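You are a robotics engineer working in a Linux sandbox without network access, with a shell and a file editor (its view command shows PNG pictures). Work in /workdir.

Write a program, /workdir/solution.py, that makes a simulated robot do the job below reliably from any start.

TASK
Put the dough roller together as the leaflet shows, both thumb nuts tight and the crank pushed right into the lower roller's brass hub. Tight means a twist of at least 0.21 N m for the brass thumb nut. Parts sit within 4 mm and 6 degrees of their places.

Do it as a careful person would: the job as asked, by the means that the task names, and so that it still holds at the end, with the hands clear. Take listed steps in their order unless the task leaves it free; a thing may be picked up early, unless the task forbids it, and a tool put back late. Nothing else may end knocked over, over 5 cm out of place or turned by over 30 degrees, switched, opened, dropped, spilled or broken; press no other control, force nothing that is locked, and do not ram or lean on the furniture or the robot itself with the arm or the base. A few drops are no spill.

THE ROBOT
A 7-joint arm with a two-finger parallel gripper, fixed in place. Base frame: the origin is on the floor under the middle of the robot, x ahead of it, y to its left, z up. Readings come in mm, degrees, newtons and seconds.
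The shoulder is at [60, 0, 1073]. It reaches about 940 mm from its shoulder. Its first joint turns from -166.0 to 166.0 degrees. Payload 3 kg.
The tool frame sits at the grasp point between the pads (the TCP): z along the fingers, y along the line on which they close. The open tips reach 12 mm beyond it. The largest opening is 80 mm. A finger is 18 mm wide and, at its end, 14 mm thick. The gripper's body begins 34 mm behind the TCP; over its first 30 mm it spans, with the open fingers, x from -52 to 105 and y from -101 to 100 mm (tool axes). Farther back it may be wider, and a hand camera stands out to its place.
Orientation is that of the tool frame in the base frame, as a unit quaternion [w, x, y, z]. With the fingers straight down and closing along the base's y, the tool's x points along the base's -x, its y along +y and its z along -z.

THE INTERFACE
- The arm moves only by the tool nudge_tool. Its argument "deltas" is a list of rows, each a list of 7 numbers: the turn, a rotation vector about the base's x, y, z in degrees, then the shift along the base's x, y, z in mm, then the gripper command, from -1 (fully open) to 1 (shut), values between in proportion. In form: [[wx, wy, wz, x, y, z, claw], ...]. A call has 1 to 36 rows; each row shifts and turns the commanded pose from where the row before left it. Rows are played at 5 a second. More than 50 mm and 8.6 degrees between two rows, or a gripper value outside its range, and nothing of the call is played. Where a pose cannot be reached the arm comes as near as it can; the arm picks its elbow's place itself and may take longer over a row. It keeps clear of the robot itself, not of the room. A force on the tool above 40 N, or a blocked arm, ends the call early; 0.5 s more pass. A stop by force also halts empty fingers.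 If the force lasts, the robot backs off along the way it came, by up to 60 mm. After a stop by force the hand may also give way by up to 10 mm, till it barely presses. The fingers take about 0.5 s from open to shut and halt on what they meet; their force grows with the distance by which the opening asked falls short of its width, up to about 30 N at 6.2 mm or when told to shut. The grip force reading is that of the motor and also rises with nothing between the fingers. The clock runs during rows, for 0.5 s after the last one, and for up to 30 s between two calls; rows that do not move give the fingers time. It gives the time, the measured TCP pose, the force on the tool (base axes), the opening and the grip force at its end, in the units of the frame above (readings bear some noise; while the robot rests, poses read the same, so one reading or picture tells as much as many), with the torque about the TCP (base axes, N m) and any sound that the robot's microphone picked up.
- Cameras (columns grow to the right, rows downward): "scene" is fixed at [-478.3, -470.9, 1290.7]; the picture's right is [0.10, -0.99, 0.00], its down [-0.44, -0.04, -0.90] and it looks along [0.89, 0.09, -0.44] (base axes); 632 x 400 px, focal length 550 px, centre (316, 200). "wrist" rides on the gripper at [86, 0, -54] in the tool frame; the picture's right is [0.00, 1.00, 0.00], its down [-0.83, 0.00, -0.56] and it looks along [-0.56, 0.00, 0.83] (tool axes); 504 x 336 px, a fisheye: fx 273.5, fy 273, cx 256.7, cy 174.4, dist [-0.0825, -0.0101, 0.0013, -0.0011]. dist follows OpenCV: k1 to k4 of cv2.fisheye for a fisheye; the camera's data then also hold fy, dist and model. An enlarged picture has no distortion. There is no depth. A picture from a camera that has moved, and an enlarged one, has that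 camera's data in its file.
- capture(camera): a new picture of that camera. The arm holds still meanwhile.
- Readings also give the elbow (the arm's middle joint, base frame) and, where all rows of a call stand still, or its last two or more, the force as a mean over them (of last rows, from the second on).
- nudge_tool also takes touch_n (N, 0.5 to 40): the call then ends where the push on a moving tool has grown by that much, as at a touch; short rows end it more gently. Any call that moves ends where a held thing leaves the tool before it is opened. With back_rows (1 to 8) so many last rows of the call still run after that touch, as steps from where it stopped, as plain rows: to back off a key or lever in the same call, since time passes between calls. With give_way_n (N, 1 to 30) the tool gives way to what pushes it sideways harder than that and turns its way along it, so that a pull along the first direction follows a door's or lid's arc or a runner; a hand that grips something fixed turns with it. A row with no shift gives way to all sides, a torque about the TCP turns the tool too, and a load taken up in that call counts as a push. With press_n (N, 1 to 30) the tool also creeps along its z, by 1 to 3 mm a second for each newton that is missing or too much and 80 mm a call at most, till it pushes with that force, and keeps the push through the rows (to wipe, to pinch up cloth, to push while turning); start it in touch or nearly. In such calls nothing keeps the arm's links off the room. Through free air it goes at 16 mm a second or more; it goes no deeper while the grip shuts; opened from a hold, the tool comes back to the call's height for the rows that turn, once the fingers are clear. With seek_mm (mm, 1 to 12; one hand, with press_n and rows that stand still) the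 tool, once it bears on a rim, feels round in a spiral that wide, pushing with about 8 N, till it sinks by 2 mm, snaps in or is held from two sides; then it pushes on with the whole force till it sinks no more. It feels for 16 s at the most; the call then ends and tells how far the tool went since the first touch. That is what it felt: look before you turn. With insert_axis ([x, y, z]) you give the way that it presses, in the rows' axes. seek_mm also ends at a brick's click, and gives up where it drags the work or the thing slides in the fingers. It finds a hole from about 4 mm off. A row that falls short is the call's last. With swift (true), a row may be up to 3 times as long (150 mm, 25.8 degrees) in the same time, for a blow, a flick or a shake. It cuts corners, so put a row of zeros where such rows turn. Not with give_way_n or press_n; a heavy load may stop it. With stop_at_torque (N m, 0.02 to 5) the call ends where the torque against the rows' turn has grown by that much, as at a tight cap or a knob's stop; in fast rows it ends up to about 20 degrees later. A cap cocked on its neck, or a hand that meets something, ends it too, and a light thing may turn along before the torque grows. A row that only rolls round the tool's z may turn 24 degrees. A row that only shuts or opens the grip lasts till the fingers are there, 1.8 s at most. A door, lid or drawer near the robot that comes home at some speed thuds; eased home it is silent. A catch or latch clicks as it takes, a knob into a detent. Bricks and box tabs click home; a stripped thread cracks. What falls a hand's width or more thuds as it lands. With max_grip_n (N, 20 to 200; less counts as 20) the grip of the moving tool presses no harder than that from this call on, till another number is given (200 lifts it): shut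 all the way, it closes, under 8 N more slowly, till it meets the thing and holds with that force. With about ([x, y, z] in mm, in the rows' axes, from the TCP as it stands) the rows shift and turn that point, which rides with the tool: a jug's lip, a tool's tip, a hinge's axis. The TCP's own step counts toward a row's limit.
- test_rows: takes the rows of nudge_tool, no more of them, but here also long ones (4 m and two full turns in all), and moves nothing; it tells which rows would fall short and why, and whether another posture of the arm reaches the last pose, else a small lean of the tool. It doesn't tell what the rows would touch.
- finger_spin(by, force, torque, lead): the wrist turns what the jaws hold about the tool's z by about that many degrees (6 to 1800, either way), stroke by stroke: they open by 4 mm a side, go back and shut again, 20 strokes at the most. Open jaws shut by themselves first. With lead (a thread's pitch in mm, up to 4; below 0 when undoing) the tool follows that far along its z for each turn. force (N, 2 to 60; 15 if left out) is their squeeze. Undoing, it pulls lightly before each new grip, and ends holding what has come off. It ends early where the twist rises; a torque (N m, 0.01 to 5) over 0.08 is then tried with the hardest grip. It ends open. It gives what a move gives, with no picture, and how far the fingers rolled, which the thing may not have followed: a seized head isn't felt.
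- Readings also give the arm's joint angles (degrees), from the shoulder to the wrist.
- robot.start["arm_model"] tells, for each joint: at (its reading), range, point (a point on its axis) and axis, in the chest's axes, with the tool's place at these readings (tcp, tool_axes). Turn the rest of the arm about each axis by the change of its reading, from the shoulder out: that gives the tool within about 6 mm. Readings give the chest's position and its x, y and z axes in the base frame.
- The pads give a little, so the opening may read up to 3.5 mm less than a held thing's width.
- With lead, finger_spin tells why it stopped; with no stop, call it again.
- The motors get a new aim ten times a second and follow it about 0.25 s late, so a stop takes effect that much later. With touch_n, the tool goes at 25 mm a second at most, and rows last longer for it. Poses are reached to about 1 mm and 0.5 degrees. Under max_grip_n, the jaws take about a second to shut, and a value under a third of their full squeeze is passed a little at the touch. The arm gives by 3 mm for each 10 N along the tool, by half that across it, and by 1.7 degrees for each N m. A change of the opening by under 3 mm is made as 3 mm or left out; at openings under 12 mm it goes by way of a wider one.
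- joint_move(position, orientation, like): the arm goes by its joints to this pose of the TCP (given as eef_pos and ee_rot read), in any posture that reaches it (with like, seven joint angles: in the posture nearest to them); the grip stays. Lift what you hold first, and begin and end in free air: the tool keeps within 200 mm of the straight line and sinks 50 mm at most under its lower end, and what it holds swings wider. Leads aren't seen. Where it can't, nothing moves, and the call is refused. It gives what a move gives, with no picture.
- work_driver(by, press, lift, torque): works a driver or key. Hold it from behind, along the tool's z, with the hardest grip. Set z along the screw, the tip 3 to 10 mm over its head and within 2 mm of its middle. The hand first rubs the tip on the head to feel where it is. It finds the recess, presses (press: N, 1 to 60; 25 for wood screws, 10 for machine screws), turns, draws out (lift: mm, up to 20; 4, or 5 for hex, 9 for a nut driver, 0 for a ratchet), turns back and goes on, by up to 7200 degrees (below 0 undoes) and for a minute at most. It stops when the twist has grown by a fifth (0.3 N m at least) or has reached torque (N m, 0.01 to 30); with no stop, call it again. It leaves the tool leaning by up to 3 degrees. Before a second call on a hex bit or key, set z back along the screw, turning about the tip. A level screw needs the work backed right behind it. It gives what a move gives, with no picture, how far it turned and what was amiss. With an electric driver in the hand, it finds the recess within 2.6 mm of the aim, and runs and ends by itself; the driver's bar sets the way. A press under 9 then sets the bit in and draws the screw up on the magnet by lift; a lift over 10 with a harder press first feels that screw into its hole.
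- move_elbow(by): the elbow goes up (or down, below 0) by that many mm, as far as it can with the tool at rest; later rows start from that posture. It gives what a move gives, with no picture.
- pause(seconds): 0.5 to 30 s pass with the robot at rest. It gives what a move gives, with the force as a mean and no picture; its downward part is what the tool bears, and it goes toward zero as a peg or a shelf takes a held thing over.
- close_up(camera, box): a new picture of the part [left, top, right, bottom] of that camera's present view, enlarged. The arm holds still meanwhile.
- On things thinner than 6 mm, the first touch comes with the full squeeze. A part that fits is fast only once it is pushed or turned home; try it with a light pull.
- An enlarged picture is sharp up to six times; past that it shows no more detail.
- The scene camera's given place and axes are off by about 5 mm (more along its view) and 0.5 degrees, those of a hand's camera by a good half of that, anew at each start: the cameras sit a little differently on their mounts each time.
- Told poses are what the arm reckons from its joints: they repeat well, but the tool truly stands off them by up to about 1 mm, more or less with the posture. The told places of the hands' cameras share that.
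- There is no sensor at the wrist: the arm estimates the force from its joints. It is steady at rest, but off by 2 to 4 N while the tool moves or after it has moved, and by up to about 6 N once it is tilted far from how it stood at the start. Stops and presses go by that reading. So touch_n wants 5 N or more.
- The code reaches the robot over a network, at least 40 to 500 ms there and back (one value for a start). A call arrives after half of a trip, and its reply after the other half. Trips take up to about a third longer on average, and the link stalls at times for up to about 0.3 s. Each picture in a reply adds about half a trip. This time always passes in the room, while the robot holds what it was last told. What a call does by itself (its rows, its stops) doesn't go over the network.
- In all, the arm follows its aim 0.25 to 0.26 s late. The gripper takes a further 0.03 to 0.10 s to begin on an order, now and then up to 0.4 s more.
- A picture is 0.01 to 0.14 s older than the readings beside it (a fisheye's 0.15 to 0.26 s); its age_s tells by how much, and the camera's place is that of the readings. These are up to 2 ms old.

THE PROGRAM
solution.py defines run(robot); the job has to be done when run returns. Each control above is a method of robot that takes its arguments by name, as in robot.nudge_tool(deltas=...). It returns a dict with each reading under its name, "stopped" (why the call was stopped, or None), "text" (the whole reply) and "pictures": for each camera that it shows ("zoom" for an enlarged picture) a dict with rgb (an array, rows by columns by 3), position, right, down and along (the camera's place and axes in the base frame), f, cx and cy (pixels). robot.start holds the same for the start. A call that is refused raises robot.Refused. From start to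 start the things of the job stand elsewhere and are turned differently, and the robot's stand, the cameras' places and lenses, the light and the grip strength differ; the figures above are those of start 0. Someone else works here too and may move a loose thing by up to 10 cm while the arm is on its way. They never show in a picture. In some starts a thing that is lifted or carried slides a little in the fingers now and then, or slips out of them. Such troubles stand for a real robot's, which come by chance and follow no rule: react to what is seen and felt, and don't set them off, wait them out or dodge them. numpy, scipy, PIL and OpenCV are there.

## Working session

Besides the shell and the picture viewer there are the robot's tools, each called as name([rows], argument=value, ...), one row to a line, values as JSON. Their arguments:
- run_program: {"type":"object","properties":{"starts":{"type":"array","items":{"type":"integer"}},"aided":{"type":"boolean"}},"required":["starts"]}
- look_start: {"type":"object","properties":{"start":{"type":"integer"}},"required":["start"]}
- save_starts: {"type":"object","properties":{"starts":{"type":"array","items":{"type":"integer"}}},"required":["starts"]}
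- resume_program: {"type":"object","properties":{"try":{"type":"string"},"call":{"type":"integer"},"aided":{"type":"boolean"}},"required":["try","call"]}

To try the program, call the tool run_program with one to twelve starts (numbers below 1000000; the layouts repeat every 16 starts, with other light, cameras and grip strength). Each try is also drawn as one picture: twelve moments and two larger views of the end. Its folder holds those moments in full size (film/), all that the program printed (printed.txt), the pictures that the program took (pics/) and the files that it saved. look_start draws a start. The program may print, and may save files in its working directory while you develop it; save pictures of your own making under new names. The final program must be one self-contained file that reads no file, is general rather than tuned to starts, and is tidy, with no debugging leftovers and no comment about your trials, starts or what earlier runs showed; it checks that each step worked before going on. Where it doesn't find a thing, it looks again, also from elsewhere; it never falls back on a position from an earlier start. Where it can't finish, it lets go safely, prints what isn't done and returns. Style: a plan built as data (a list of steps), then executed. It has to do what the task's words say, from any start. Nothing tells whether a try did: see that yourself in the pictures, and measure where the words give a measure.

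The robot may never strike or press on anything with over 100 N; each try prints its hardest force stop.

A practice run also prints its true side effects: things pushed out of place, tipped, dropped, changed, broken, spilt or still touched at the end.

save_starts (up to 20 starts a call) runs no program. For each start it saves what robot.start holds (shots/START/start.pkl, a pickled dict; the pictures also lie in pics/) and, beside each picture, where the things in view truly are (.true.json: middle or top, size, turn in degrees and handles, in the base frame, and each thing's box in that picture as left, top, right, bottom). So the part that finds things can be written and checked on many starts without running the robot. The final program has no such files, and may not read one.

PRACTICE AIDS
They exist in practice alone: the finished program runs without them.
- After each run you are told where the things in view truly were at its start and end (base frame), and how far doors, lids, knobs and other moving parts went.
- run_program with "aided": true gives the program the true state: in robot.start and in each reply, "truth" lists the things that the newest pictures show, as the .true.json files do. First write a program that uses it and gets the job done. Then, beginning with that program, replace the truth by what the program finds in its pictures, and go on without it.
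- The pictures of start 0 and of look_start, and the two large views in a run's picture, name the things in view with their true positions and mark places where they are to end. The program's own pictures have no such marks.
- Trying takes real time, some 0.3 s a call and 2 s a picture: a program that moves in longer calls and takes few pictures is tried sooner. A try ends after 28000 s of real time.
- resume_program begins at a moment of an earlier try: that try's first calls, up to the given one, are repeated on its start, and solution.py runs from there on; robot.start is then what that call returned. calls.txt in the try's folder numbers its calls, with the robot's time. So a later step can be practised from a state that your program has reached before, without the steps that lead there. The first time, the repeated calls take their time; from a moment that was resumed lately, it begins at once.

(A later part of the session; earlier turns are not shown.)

```bash
cd /workdir && wc -l src/*.py && cat build.sh && cat src/70_job.py
```

```text
    87 src/00_base.py
   220 src/10_shapes.py
   206 src/20_vision.py
   168 src/30_arm.py
   134 src/35_survey.py
   434 src/40_world.py
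    50 src/60_plan.py
   685 src/70_job.py
    11 src/80_run.py
  1995 total
#!/bin/bash
# usage: build.sh [experiment files]
cd /workdir; cat src/*.py "$@" > solution.py; python -c "import ast;ast.parse(open('/workdir/solution.py').read())"; wc -l solution.py


# ---------------------------------------------------------------- carrying out the steps

FAIR, GOOD, CLEAR, SURE = 0.45, 0.6, 0.75, 0.9   # supports of a fit
TOUCH = 7.0
DITHER = ((0, 0), (0, 0), (1.2, 0), (-1.2, 0), (0, 1.2), (0, -1.2))
THREAD = 1.25                            # the studs' pitch
TIGHT = 0.21                             # N m
CORNER_LEVER = 0.015                     # N m for each N of grip, to slide the jaws over a nut's corners
NUT_OPENING = 44.0
DRAW = 40.0                              # how far the frame may be drawn back
# How far a part is looked for (aside, in height, in tilt) and in what steps, by whether it is stray and small
SEARCHES = {(False, False): (20, 20, 26, 5), (False, True): (18, 12, 26, 3),
            (True, False): (24, 48, 60, 8), (True, True): (15, 21, 48, 3)}


def best_of(fits):
    return max(fits, key=lambda one: one.support)


class Job:
    def __init__(self, robot):
        self.robot = robot
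        self.arm = Arm(robot)
        self.world = World(self.arm, self.arm.shoulder[2] - TABLE_DEPTH, [])
        self.survey = None
        self.portraits = []              # pictures of the frame with no stray part on it
        self.held = None                 # the thing in the hand
        self.grasp = None                # and how it is held
        self.drawn = False               # the frame has been drawn back
        self.wary = False                # the present step has failed more than once

    # ------------------------------------------------------------ moving

    @property
    def load(self):
        return (self.held.shape, inverse(self.grasp.pose)) if self.held else None

    def move(self, *goals, **options):
        """Plays a move and tells whether it was stopped. The loss of a held part is trouble."""
        stopped = self.arm.go(*goals, **options)
        if self.held and ("left the tool" in (stopped or "") or self.arm.gap < 0.75 * self.grasp.width - 0.6):
            lost, self.held = self.held, None
            raise Trouble(f"the {lost.kind.name} slipped out of the fingers")
        return bool(stopped)

    def go_round(self, goal):
        """Takes the lowest clear way to a goal; tells False if there is none."""
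        way = self.world.route(goal, self.load)
        if way and self.move(*way, goal, goal, mm=25 if self.held else 45):
            raise Trouble("the arm was stopped on its way")
        return bool(way)

    def centre_elbow(self):
        """The arm lets its elbow drift aside as it works; this brings it back, high over the table."""
        arm = self.arm
        _, bearing, _, yaw, _, _ = arm.polar(arm.aim)
        x, y, _ = arm.shoulder + carry(turn(bearing * Z), 500 * X)
        if not self.go_round(shift(x, y, self.world.table + 350) @ downward(bearing + np.clip(yaw, -60, 150))):
            self.move(*self.world.leg(arm.aim, self.world.table + 350, 0), mm=15, touch_n=2 * TOUCH)
        arm.centre_elbow()

    def travel(self, goal):
        arm = self.arm
        if self.held and apart(arm.aim, goal)[0] > 60 and self.move(*self.world.low_way(goal, self.load), mm=25):
            raise Trouble("the arm was stopped on its way")
        for attempt in range(3):
            if attempt == 2 or arm.swivel > (100 if self.held else 30) and apart(arm.aim, goal)[0] > 60:
                self.centre_elbow()
            if self.go_round(goal) and max(apart(arm.pose, goal)) < 2:
                return
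        raise Trouble("the arm does not get to a pose")

    def set_jaws(self, width):
        """Opens or shuts the empty jaws, first rising till they have room for it."""
        arm = self.arm
        if abs(arm.gap - width) > 2:
            for _ in range(10):
                if min(self.world.hand_room(arm.aim, gap) for gap in np.linspace(arm.gap, width, 4)[1:]) > 5:
                    break
                self.move(shift(z=20) @ arm.aim, mm=15)
        arm.open_to(width)

    def view_of(self, points, yaw, pitch, distance, but=None, swing=180):
        self.travel(self.world.viewpoint(points, yaw, pitch, distance, but, swing))
        return self.arm.look(points)

    def bearing(self, place):
        return heading(place - self.arm.shoulder)

    # ------------------------------------------------------------ finding

    def wide_views(self, stations):
        """Pictures of the table from above. A station is (bearing, radius); the far ones look back."""
        views = []
        self.set_jaws(OPEN)
        for bearing, radius in stations:
            far = radius > 600
            target = carry(turn(bearing * Z), radius * X) + (*self.arm.shoulder[:2], self.world.table)
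            tool = aimed(target, bearing + 180 * far, 30 if far else 22, 410)
            if self.world.spare(tool) > 2:
                self.travel(tool)
                views.append(self.arm.look())
        return views

    def look_round(self, bearing, offset=0):
        near, far = ([(bearing + side + offset, radius - 4 * offset) for side in sides]
                     for radius, sides in ((480, (-48, -16, 14, 42)), (700, (33, 11, -11, -33))))
        stations = near[::-1] + far[::-1] if self.bearing(self.arm.pose[:3, 3]) > bearing else near + far
        return self.wide_views(stations)

    def match(self, thing, views, spans, step, enough):
        """Fits a thing near its pose. A small one is also tried in its other rests till its support is enough."""
        kind, others, small = thing.kind, self.world.near(thing.middle, thing), thing.kind.small
        shape = kind.seen(thing.pose) if small or step < 2 else kind.shape
        fits = [locate(shape, thing.pose, views, (*spans, 0.2, 0.2, 90 if small else 8), others, step=step)]
        for rest in kind.rests:
            if small and not thing.stray and best_of(fits).support < enough:
                pose = shift(*(thing.middle - carry(rest, kind.shape.middle))[:2], self.world.table) @ rest
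                fits.append(locate(kind.seen(pose), pose, views, (18, 18, 0.6, 0.2, 0.2, 180), others, step=2))
        return best_of(fits)

    def refine(self, thing, height=0.6):
        """Fits a thing's edges to the survey's pictures; gives the support."""
        views = sorted(self.survey.views,
                       key=lambda view: np.linalg.norm(view.project(thing.middle) - view.middle + (0, 45)))
        found = self.match(thing, views[:4], (12, 12, height), 2 if thing.kind.small else 3, CLEAR)
        thing.pose = found.pose
        return found.support

    def detect(self, kind, height=0.6):
        """Finds one more thing of a kind in the survey's pictures, or None."""
        rests = (SAME, shift(z=20)) if kind.small else kind.rests
        guesses = sorted(chain(*(self.survey.guesses(kind, rest) for rest in rests)), key=lambda pair: -pair[0])
        best, most = None, 0.25
        for _, pose in guesses[:3]:
            thing = Thing(kind, pose, {"leaflet": 8.0, "cradle": 4.0}.get(kind.name, 2.5))
            if "roller" in kind.name and any(np.linalg.norm(cradle.middle - thing.middle) < 60
                                             for cradle in self.world.all("cradle")):
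                thing.pose = shift(z=CRADLE_LIFT) @ pose
            support = self.refine(thing, height) if most < 0.5 else 0
            if support > most and not self.world.clashes(thing):
                best, most = thing, support
        if best:
            best.doubt = VAGUE if kind.grasps and most < FAIR else best.doubt
            self.survey.blank(best)
        return best

    def find_frame(self, step):
        arm, world = self.arm, self.world
        scene = self.robot.start["pictures"]["scene"]
        eye, along = np.array(scene["position"]), np.array(scene["along"])
        first = self.bearing(eye + along * (world.table - eye[2]) / along[2])
        world.things, views = [], []
        for side in (0, 40, -40, 80, -80, 120, -120):
            views += self.wide_views([(np.clip(first + side, -150, 150), 580)])
            guesses = Survey(views, world.table, arm.shoulder).guesses(KINDS["frame"], SAME)
            if guesses and guesses[0][0] > 0.5:
                break
        bearing = self.bearing(guesses[0][1][:3, 3]) if guesses else first
        self.survey = Survey(views + self.look_round(bearing), world.table, arm.shoulder)
        for name, height in (("frame", 15), ("leaflet", 0.6)):
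            thing = self.detect(KINDS[name], height)
            if thing is None:
                raise Trouble(f"the {name} is not to be seen")
            world.things.append(thing)
            world.table = self.survey.table = world.frame.pose[2, 3]

    def measure_frame(self, step=None):
        """Close views from all round give the frame's pose and the table's height.

        While the frame is bare they also give the camera's true place. Those taken for a step are kept.
        """
        world, frame = self.world, self.world.frame
        bearing, built = self.bearing(frame.middle), [(thing.shape, thing.pose) for thing in world.built]
        tops = [box((-20, 20), (-45, 45), (120, STUD_TOP)) + side * SLOT_X * X for side in BOTH]
        wishes = ((FRAME.corners, -70, 5, 300), (FRAME.corners, 0, 15, 330), (tops[0], 0, 0, 150),
                  (FRAME.corners, 70, 5, 300), (tops[1], 90, 10, 155), (FRAME.corners, 160, 25, 300))
        self.set_jaws(OPEN)
        views = [self.view_of(carry(frame.pose, points), bearing + side, pitch, distance, frame)
                 for points, side, pitch, distance in wishes if not built or distance > 200]
        found = locate(FRAME, frame.pose, views, (14, 14, 2 if built else 14, 0, 0, 3), built, step=2.5, tries=1)
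        for _ in range(2):
            found = fit(FRAME, found.pose, views, (5, 5, 3, 0.05, 0.05, 3), (5, 4, 3, 2, 1.2, 0.8, 0.6), built,
                        mend_slack=None if built else (3, 3, 4, 0.4, 0.4, 0.4))
        if found.support < GOOD:
            raise Trouble("the frame does not show clearly")
        world.move_frame(found.pose)
        frame.doubt = 0.3
        if step:
            self.portraits = views
        if not built:
            leaflet, = world.all("leaflet")
            world.table = self.survey.table = leaflet.pose[2, 3] = found.pose[2, 3]
            leaflet.doubt = 3.0
            self.refine(leaflet)

    def find_parts(self, step=None):
        world = self.world
        world.ground = self.survey.ground
        for kind in KINDS.values():
            while len(world.all(kind.name)) < kind.count and (thing := self.detect(kind)):
                world.things.append(thing)

    def look_again(self, offset):
        """New pictures of the table and of the frame. All that lies loose has to be found anew."""
        world, frame = self.world, self.world.frame
        self.survey = Survey(self.look_round(self.bearing(frame.middle), offset), world.table, self.arm.shoulder)
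        world.things = [thing for thing in world.things if thing.seat is not None or thing.kind.name in FIXTURES]
        before = frame.pose
        if self.refine(frame) < FAIR:
            for _, pose in self.survey.guesses(frame.kind, SAME)[:1]:
                world.move_frame(min((pose @ twin for twin in HALF_TURNS), key=lambda one: apart(one, before)[1]))
                self.refine(frame)
        world.move_frame(frame.pose)
        self.measure_frame()
        for thing in world.things:
            self.survey.blank(thing)

    def fallen(self, kind):
        """The likeliest places on or by the frame at which a kind's colours show that its portraits don't have."""
        world, frame, views, masks = self.world, self.world.frame, [], []
        marks = carry(frame.pose, FRAME.corners)
        for portrait in self.portraits:
            self.travel(portrait.tool)
            view = self.arm.look(marks)
            mask = view.changes(portrait, marks) * colours_of(view.rgb)[..., kind.colours].sum(2)
            if world.built and world.built[-1].kind is kind:
                mask[view.silhouette(kind.shape, world.built[-1].pose, 3)] = np.nan
            views.append(view)
            masks.append(mask)
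        cells = carry(frame.pose, lattice((168, 132, 108), 6) + 112 * Z)
        return lumps(carved(cells, views, masks, world.near(frame.middle)), kind.shape.radius)

    def choose_side(self, step):
        """Makes +x the crank's end: the right one as seen from the frame's lettering."""
        world, frame = self.world, self.world.frame
        if carry(inverse(frame.pose), self.arm.shoulder)[1] > 0:
            frame.pose = frame.pose @ HALF_TURNS[1]
        face = carry(frame.pose, dots((-95, 95), (-75, -75), (7, 13), (381, 1, 7)))
        view = self.view_of(face[::50], heading(frame.pose[:3, 1]), 0, 250, frame, 40)
        line = cv2.remap(view.image, view.project(face).reshape(381, 7, 2).astype(np.float32), None, cv2.INTER_LINEAR)
        line = np.log(line.mean((1, 2)) + 0.01)[None]
        grain = abs(cv2.GaussianBlur(line, (0, 0), 1.5) - cv2.GaussianBlur(line, (0, 0), 8))[0]
        lettered = np.median(grain[110:270]) > 2.5 * np.median(np.r_[grain[:90], grain[-90:]])
        if not lettered:
            frame.pose = frame.pose @ HALF_TURNS[1]

    # ------------------------------------------------------------ taking and putting down

    def inspect(self, thing):
        """Finds the pose of a part that may lie aslant or on something, in close views from three sides.

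        Tells whether it is there; if not, it is forgotten.
        """
        world, kind, middle = self.world, thing.kind, thing.middle
        reach, height, tilt, step = SEARCHES[thing.stray, kind.small]
        points, views, fits = middle + rod(2, (0, 0), kind.shape.radius + 10, (-25, 35), 12), [], []
        for side in (-70, 40, 150):
            with suppress(Trouble):
                views.append(self.view_of(points, self.bearing(middle) + side, 0, 130 + 1.5 * kind.shape.radius, thing))
        for rest in kind.rests:
            x, y, z = middle - carry(rest, kind.shape.middle)
            pose = shift(x, y, z if thing.stray else world.table + 12) @ rest
            spans = (reach, reach, height, 4 if "roller" in kind.name else tilt, tilt, 180)
            fits.append(locate(kind.seen(pose), pose, views, spans, world.near(middle, thing), step=step, tries=8))
        thing.pose, thing.doubt, thing.inspected = best_of(fits).pose, 1.0, True
        if best_of(fits).support < (GOOD if kind.small else FAIR) or world.clashes(thing):
            world.things.remove(thing)
        return thing in world.things

    def sight(self, thing):
        """Measures a loose thing in a close view; tells whether it lay about where it was thought to."""
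< truncated lines 289-410 >
...rame.pose
        raise Trouble(f"the {part.kind.name} keeps sliding in the fingers")

    def insert(self, step):
        """Moves the held part into its seat, trying a little to each side if it catches."""
        arm = self.arm
        for offset in DITHER:
            frame, seat, short = self.line_up(step)
            way = frame[:3, :3] @ step.way
            sides = [frame[:3, k] for k in range(3) if not step.way[k]]
            tool = shift(*(offset @ np.array(sides))) @ frame @ seat @ self.grasp.pose
            arm.settle(shift(*(step.hover * way)) @ tool, axes=sides)
            before, left = arm.aim, way @ (arm.pose - tool)[:3, 3] - short
            for force in (TOUCH, TOUCH + 4):
                self.move(shift(*(-(left + (0 if short else step.beyond)) * way)) @ arm.aim, touch_n=force, mm=4)
                left = way @ (arm.pose - tool)[:3, 3] - short
                if left < 0.8 and not step.firm:
                    break
            if left < 2.5:
                return seat
            self.move(before, mm=10)
        raise Trouble(f"the {step.part} does not go into its seat")

    def check_seat(self, step, part, seat):
        """Looks for a part about its seat, from more sides if need be; tells whether it sits there.

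        If it shows there but is off its seat, it stays known as a stray; if it doesn't show, it is forgotten.
        """
        world, views, turning = self.world, [], step.spans[3] > 90
        pivot = part.pose if turning else part.pose @ shift(*part.shape.middle)
        corners = part.shape.solids[0] if turning else part.shape.corners
        points = thinned(part.shape.wire, 12 if turning else 60)
        points = np.vstack([carry(part.pose @ turn(roll * X), points) for roll in (ROUND if turning else (0,))])
        yaw = heading(-world.frame.pose[:3, 0]) if turning else attitude(self.arm.pose)[0]
        least = GOOD if part.kind.small else FAIR
        for side, enough in zip((70, -70, 0) if turning else (0, 70, -70), (CLEAR, CLEAR, least)):
            swing = 180 if not side else 40 if turning else 100
            views.append(self.view_of(points, yaw + side, 0, 120 + 1.3 * part.shape.radius, part, swing))
            found = locate(part.shape, part.pose, views, step.spans, world.near(part.middle, part), pivot)
            off = inverse(world.frame.pose @ seat) @ found.pose
            roll = turn(turning * heading(off[1:3, 1]) * X)
            if found.support > enough and np.linalg.norm(carry(off - roll, corners), axis=1).max() < 3.8:
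                part.seat, part.pose, part.doubt, part.stray = seat @ roll, world.frame.pose @ seat @ roll, 0.3, False
                return True
        part.pose, part.doubt, part.stray = found.pose, 0.5, True
        if found.support < least:
            world.things.remove(part)
        return False

    def press_down(self, step, part, seat):
        """Presses on the high side of a part that has caught in its slot; tells whether it then sits in its seat."""
        world, frame = self.world, self.world.frame.pose
        high = -np.sign((inverse(frame) @ part.pose)[1, 2])
        places = box((0,), (5 * high, 0), (part.shape.corners[:, 2].max() + TIP,))
        for push in sorted(grasps(0, places, ACROSS), key=lambda one: one.cost):
            if placing := world.placing(step, push, twins=[SAME]):
                over = shift(z=step.hover) @ frame @ step.seat @ push.pose
                self.set_jaws(0)
                self.travel(over)
                self.arm.settle(over)
                self.move(shift(z=placing[2] - step.hover - 1) @ self.arm.aim, touch_n=2 * TOUCH, mm=4)
                self.move(over, mm=15)
                world.things = [thing for thing in world.things if thing is not part] + [part]
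                part.pose = frame @ seat
                return self.check_seat(step, part, seat)
        return False

    def put_in(self, step):
        self.fetch(step)
        part = self.held
        seat = self.insert(step)
        self.let_go(7, 25)
        part.pose, part.doubt = self.world.frame.pose @ seat, 0.3
        if not (self.check_seat(step, part, seat) or part.shape in (BLOCK, PAD) and self.press_down(step, part, seat)):
            raise Trouble(f"the {step.part} does not sit in its place")

    # ------------------------------------------------------------ the thumb nuts

    def measure_nut(self, nut, sides):
        """Looks at a nut on its stud from these sides; gives the tool pose that grips it and its height."""
        world, views = self.world, []
        for side in sides:
            yaw = self.bearing(nut.middle) + side
            self.travel(shift(*nut.pose[:3, 3] + 58 * Z) @ downward(yaw))
            views.append(self.arm.look(carry(nut.pose, NUT.corners), 8))
        found = locate(NUT, nut.pose, views, (5, 5, 6, 0.5, 0.5, 0))
        if found.support < GOOD:
            raise Trouble("a thumb nut does not show on its stud")
        nut.pose = found.pose
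        nut.seat = inverse(world.frame.pose) @ found.pose
        return shift(*carry(nut.pose, 15.5 * Z)) @ downward(yaw), nut.seat[2, 3] - NUT_SEAT

    @contextmanager
    def at_nut(self, tool):
        """Lowers the open jaws round a nut, and takes them off it afterwards."""
        arm = self.arm
        arm.settle(shift(z=14) @ tool)
        self.move(shift(z=-14) @ arm.aim, touch_n=TOUCH, mm=5)
        try:
            yield
        finally:
            arm.open_to(NUT_OPENING)
            self.move(shift(z=25) @ arm.aim, mm=15)

    def run_down(self, step):
        """Runs both nuts down to just over the plate: one nut tightened alone would tip it."""
        self.set_jaws(NUT_OPENING)
        for nut in self.world.all("thumb nut"):
            for _ in range(10):
                tool, height = self.measure_nut(nut, (70, 0))
                if height < 1.8:
                    break
                with self.at_nut(tool):
                    degrees = min(360 * (height - 1.2) / THREAD, 900)
                    self.arm.note(self.robot.finger_spin(by=float(degrees), force=15, torque=0.4, lead=THREAD))
            else:
                raise Trouble("a thumb nut does not run down its stud")

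    def wring(self, nut):
        """One stroke with the hardest grip; gives the twist that the nut withstands, or 0 if it follows.

        The wrist's torque reading is too coarse for this. But the nut has flats, and the jaws ride over
        its corners, which shows in their gap, only against a twist that grows with their grip.
        """
        arm, gaps = self.arm, []
        tool, height = self.measure_nut(nut, (10, 90))
        with self.at_nut(tool):
            arm.open_to(0)
            while len(gaps) < 24 and not self.move(stepped(arm.aim, -5 * Z, 0)):
                gaps.append(arm.gap)
                wide = np.array(gaps) > (min(gaps) + max(gaps)) / 2
                if np.ptp(gaps) > 0.65 and (wide[1:] > wide[:-1]).sum() > 1 and height < 2.5:
                    return CORNER_LEVER * arm.reply["grip_force"]
        return 0.0

    def tighten(self, step):
        """Turns the nuts by turns till both withstand the twist that is asked for."""
        self.set_jaws(NUT_OPENING)
        for _ in range(12):
            twists = [self.wring(nut) for nut in self.world.all("thumb nut")]
            if min(twists) > TIGHT:
                return
        raise Trouble("the thumb nuts do not get tight")

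    # ------------------------------------------------------------ the crank

    def draw_frame(self, step):
        """Clears the table behind the frame and draws it back by its upright, if that can be done."""
        arm, world, frame = self.arm, self.world, self.world.frame
        goal = frame.pose @ shift(-DRAW)

        def in_way(margin):
            return [thing for thing in world.things
                    if thing is not frame and world.room([(FRAME, goal)], [thing], -FAR) < margin]

        for _ in range(8):
            choice = world.way_aside(thing for thing in in_way(15) if thing.kind.grasps)
            if choice and self.take(*choice):
                self.put_down()
        tips, stroke = frame.pose @ shift(-60, 0, 34), shift(*((-DRAW - 8) * frame.pose[:3, 0]))
        tools = [tips @ turn(slant * Y) @ downward(yaw) @ shift(z=-TIP) for slant in (18, 26, 34) for yaw in ALONG]
        tools = [tool for tool in tools if world.room([(HAND, shift(*(-8 * frame.pose[:3, 0])) @ tool)]) > 3
                 and min(world.spare(tool), world.spare(shift(z=140) @ tool)) > 4]
        if tools and not in_way(0):
            self.set_jaws(24)
            self.travel(tools[0])
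            self.drawn, before = True, arm.pose
            self.move(stroke @ arm.aim, touch_n=28, mm=4)
            frame.pose = frame.pose @ shift(min(0, 8 - apart(before, arm.pose)[0]))
            self.move(shift(*(12 * frame.pose[:3, 0])) @ arm.aim, mm=6)
            self.measure_frame(step)

    def make_room(self, step):
        """Draws the frame back if the crank's end is short of room; failing that, the other end gets the crank."""
        world = self.world
        if not self.drawn and world.crank_choices() < min(2, world.crank_choices(DRAW)):
            self.draw_frame(step)
        if not world.crank_choices():
            print("There is no room for the crank on the side that the leaflet shows; it goes to the other one.")
            world.frame.pose = world.frame.pose @ HALF_TURNS[1]

    def find_socket(self):
        """The pose of the mouth of the hub's square socket, in the frame's axes."""
        world = self.world
        frame, (roller,) = world.frame.pose, world.all("drive roller")
        mouth = frame @ shift(HUB_END, 0, LOWER_AXLE)
        points = carry(mouth, box((-20, 0), (-12, 12), (-12, 12)))
        self.set_jaws(OPEN)
        views = [self.view_of(points, heading(-frame[:3, 0]) + side, -20, 165, roller, 40) for side in (-20, 20)]
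        others = world.near(mouth[:3, 3], roller)
        found = best_of(fit(SOCKET, mouth @ turn(roll * X), views, (2, 1, 1, 10, 0.3, 0.3), others=others)
                        for roll in range(-45, 45, 15))
        if found.support < GOOD:
            raise Trouble("the hub's socket does not show clearly")
        return inverse(frame) @ found.pose

    def turn_socket(self, step):
        """Rolls the drive roller with the finger tips if the crank could not be put in as the socket stands."""
        arm, world = self.arm, self.world
        if world.crank_choices() == len(SOCKET_ROLLS):
            return
        for _ in range(5):
            roll = turn_vector(self.find_socket())[0]
            angle = next((angle for angle in (0, -22.5, 22.5, -45) if world.crank_fits(roll + angle)), 0)
            if not angle:
                return
            top = world.frame.pose @ shift(z=LOWER_AXLE + BARREL + TIP + 8)
            tool = max((top @ downward(yaw, 10) for yaw in ALONG), key=world.spare)
            stroke = -BARREL * np.radians(angle) * world.frame.pose[:3, 1]
            self.set_jaws(0)
            self.travel(shift(*(40 * Z - stroke / 2)) @ tool)
            self.move(shift(z=-35) @ arm.aim, mm=15)
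            self.move(shift(z=-18) @ arm.aim, touch_n=TOUCH, mm=3)
            self.move(shift(*stroke) @ arm.aim, press_n=TOUCH, mm=2)
            self.move(shift(z=45) @ arm.aim, mm=15)
        raise Trouble("the drive roller does not stay turned")

    def press_crank(self, step, crank):
        """Pushes a crank that hangs in the hub, but not right in, with the shut finger tips."""
        world, frame = self.world, self.world.frame.pose
        out = (inverse(frame) @ crank.pose)[0, 3] - step.seat[0, 3]
        before = frame @ shift(out + step.seat[0, 3] + 59, 0, LOWER_AXLE - 2)
        stroke = shift(*((-out - 24) * frame[:3, 0]))
        tools = [before @ turn(slant * Y) @ downward(yaw) @ shift(z=-TIP) for slant in (18, 32, 46) for yaw in ROUND]
        tools = [tool for tool in tools if world.spare(tool) > 4 and world.room([(HAND, stroke @ tool)]) > 2]
        if not tools:
            raise Trouble("the hand has no room to push the crank")
        self.set_jaws(0)
        self.travel(tools[0])
        self.move(stroke @ self.arm.aim, touch_n=14, mm=3)
        self.move(tools[0], mm=10)
        if not self.check_seat(step, crank, step.seat):
            raise Trouble("the crank does not go right in")

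    def put_crank(self, step):
        for crank in self.world.loose(step.part):
            if crank.stray and apart(crank.pose, self.world.frame.pose @ step.seat)[0] < SOCKET_DEPTH:
                return self.press_crank(step, crank)
        self.put_in(replace(step, seat=self.find_socket() @ shift(-SOCKET_DEPTH)))

    # ------------------------------------------------------------ the run of a step

    def recover(self, step, offset):
        """Frees the hand and looks anew; tells whether the step's part has turned up in its seat."""
        world = self.world
        if self.held:
            self.put_down()
        if step is PLAN[0] or any(thing.stray for thing in world.things) and not offset:
            return False
        self.look_again(offset)
        self.find_parts()
        kind, clear = KINDS.get(step.part), [thing for thing in world.all(step.part) if thing.doubt < VAGUE]
        if not kind or len(clear) == kind.count:
            return False
        part = Thing(kind, world.frame.pose @ step.seat)
        world.things.append(part)
        seated = self.check_seat(step, part, step.seat)
        for place in () if part in world.things else self.fallen(kind):
            part = Thing(kind, shift(*(place - kind.shape.middle)), stray=True)
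            world.things.append(part)
            if self.inspect(part):
                break
        if part in world.things:
            world.things = [thing for thing in world.things if thing.kind is not kind or thing.doubt < VAGUE]
        return seated

    def carry_out(self, step):
        """Does a step, trying again after trouble; tells whether it is done."""
        for attempt in range(8):
            self.wary = attempt > 1
            try:
                if not (attempt and self.recover(step, (-12, 0, 12)[attempt % 3])):
                    getattr(self, step.action)(step)
                return True
            except (Trouble, self.robot.Refused) as trouble:
                print(f"{step.text}: {trouble}")
        return False

    def withdraw(self):
        """Sets down what is still held and takes the hand away."""
        arm = self.arm
        try:
            if self.held:
                self.put_down()
        except (Trouble, self.robot.Refused) as trouble:
            print(trouble)
        if self.held:
            arm.go(shift(z=self.world.table + TIP - arm.pose[2, 3]) @ arm.aim, touch_n=TOUCH, mm=5)
            self.let_go(12, 25)
        arm.go(*self.world.leg(arm.aim, self.world.table + 320, 80))
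```

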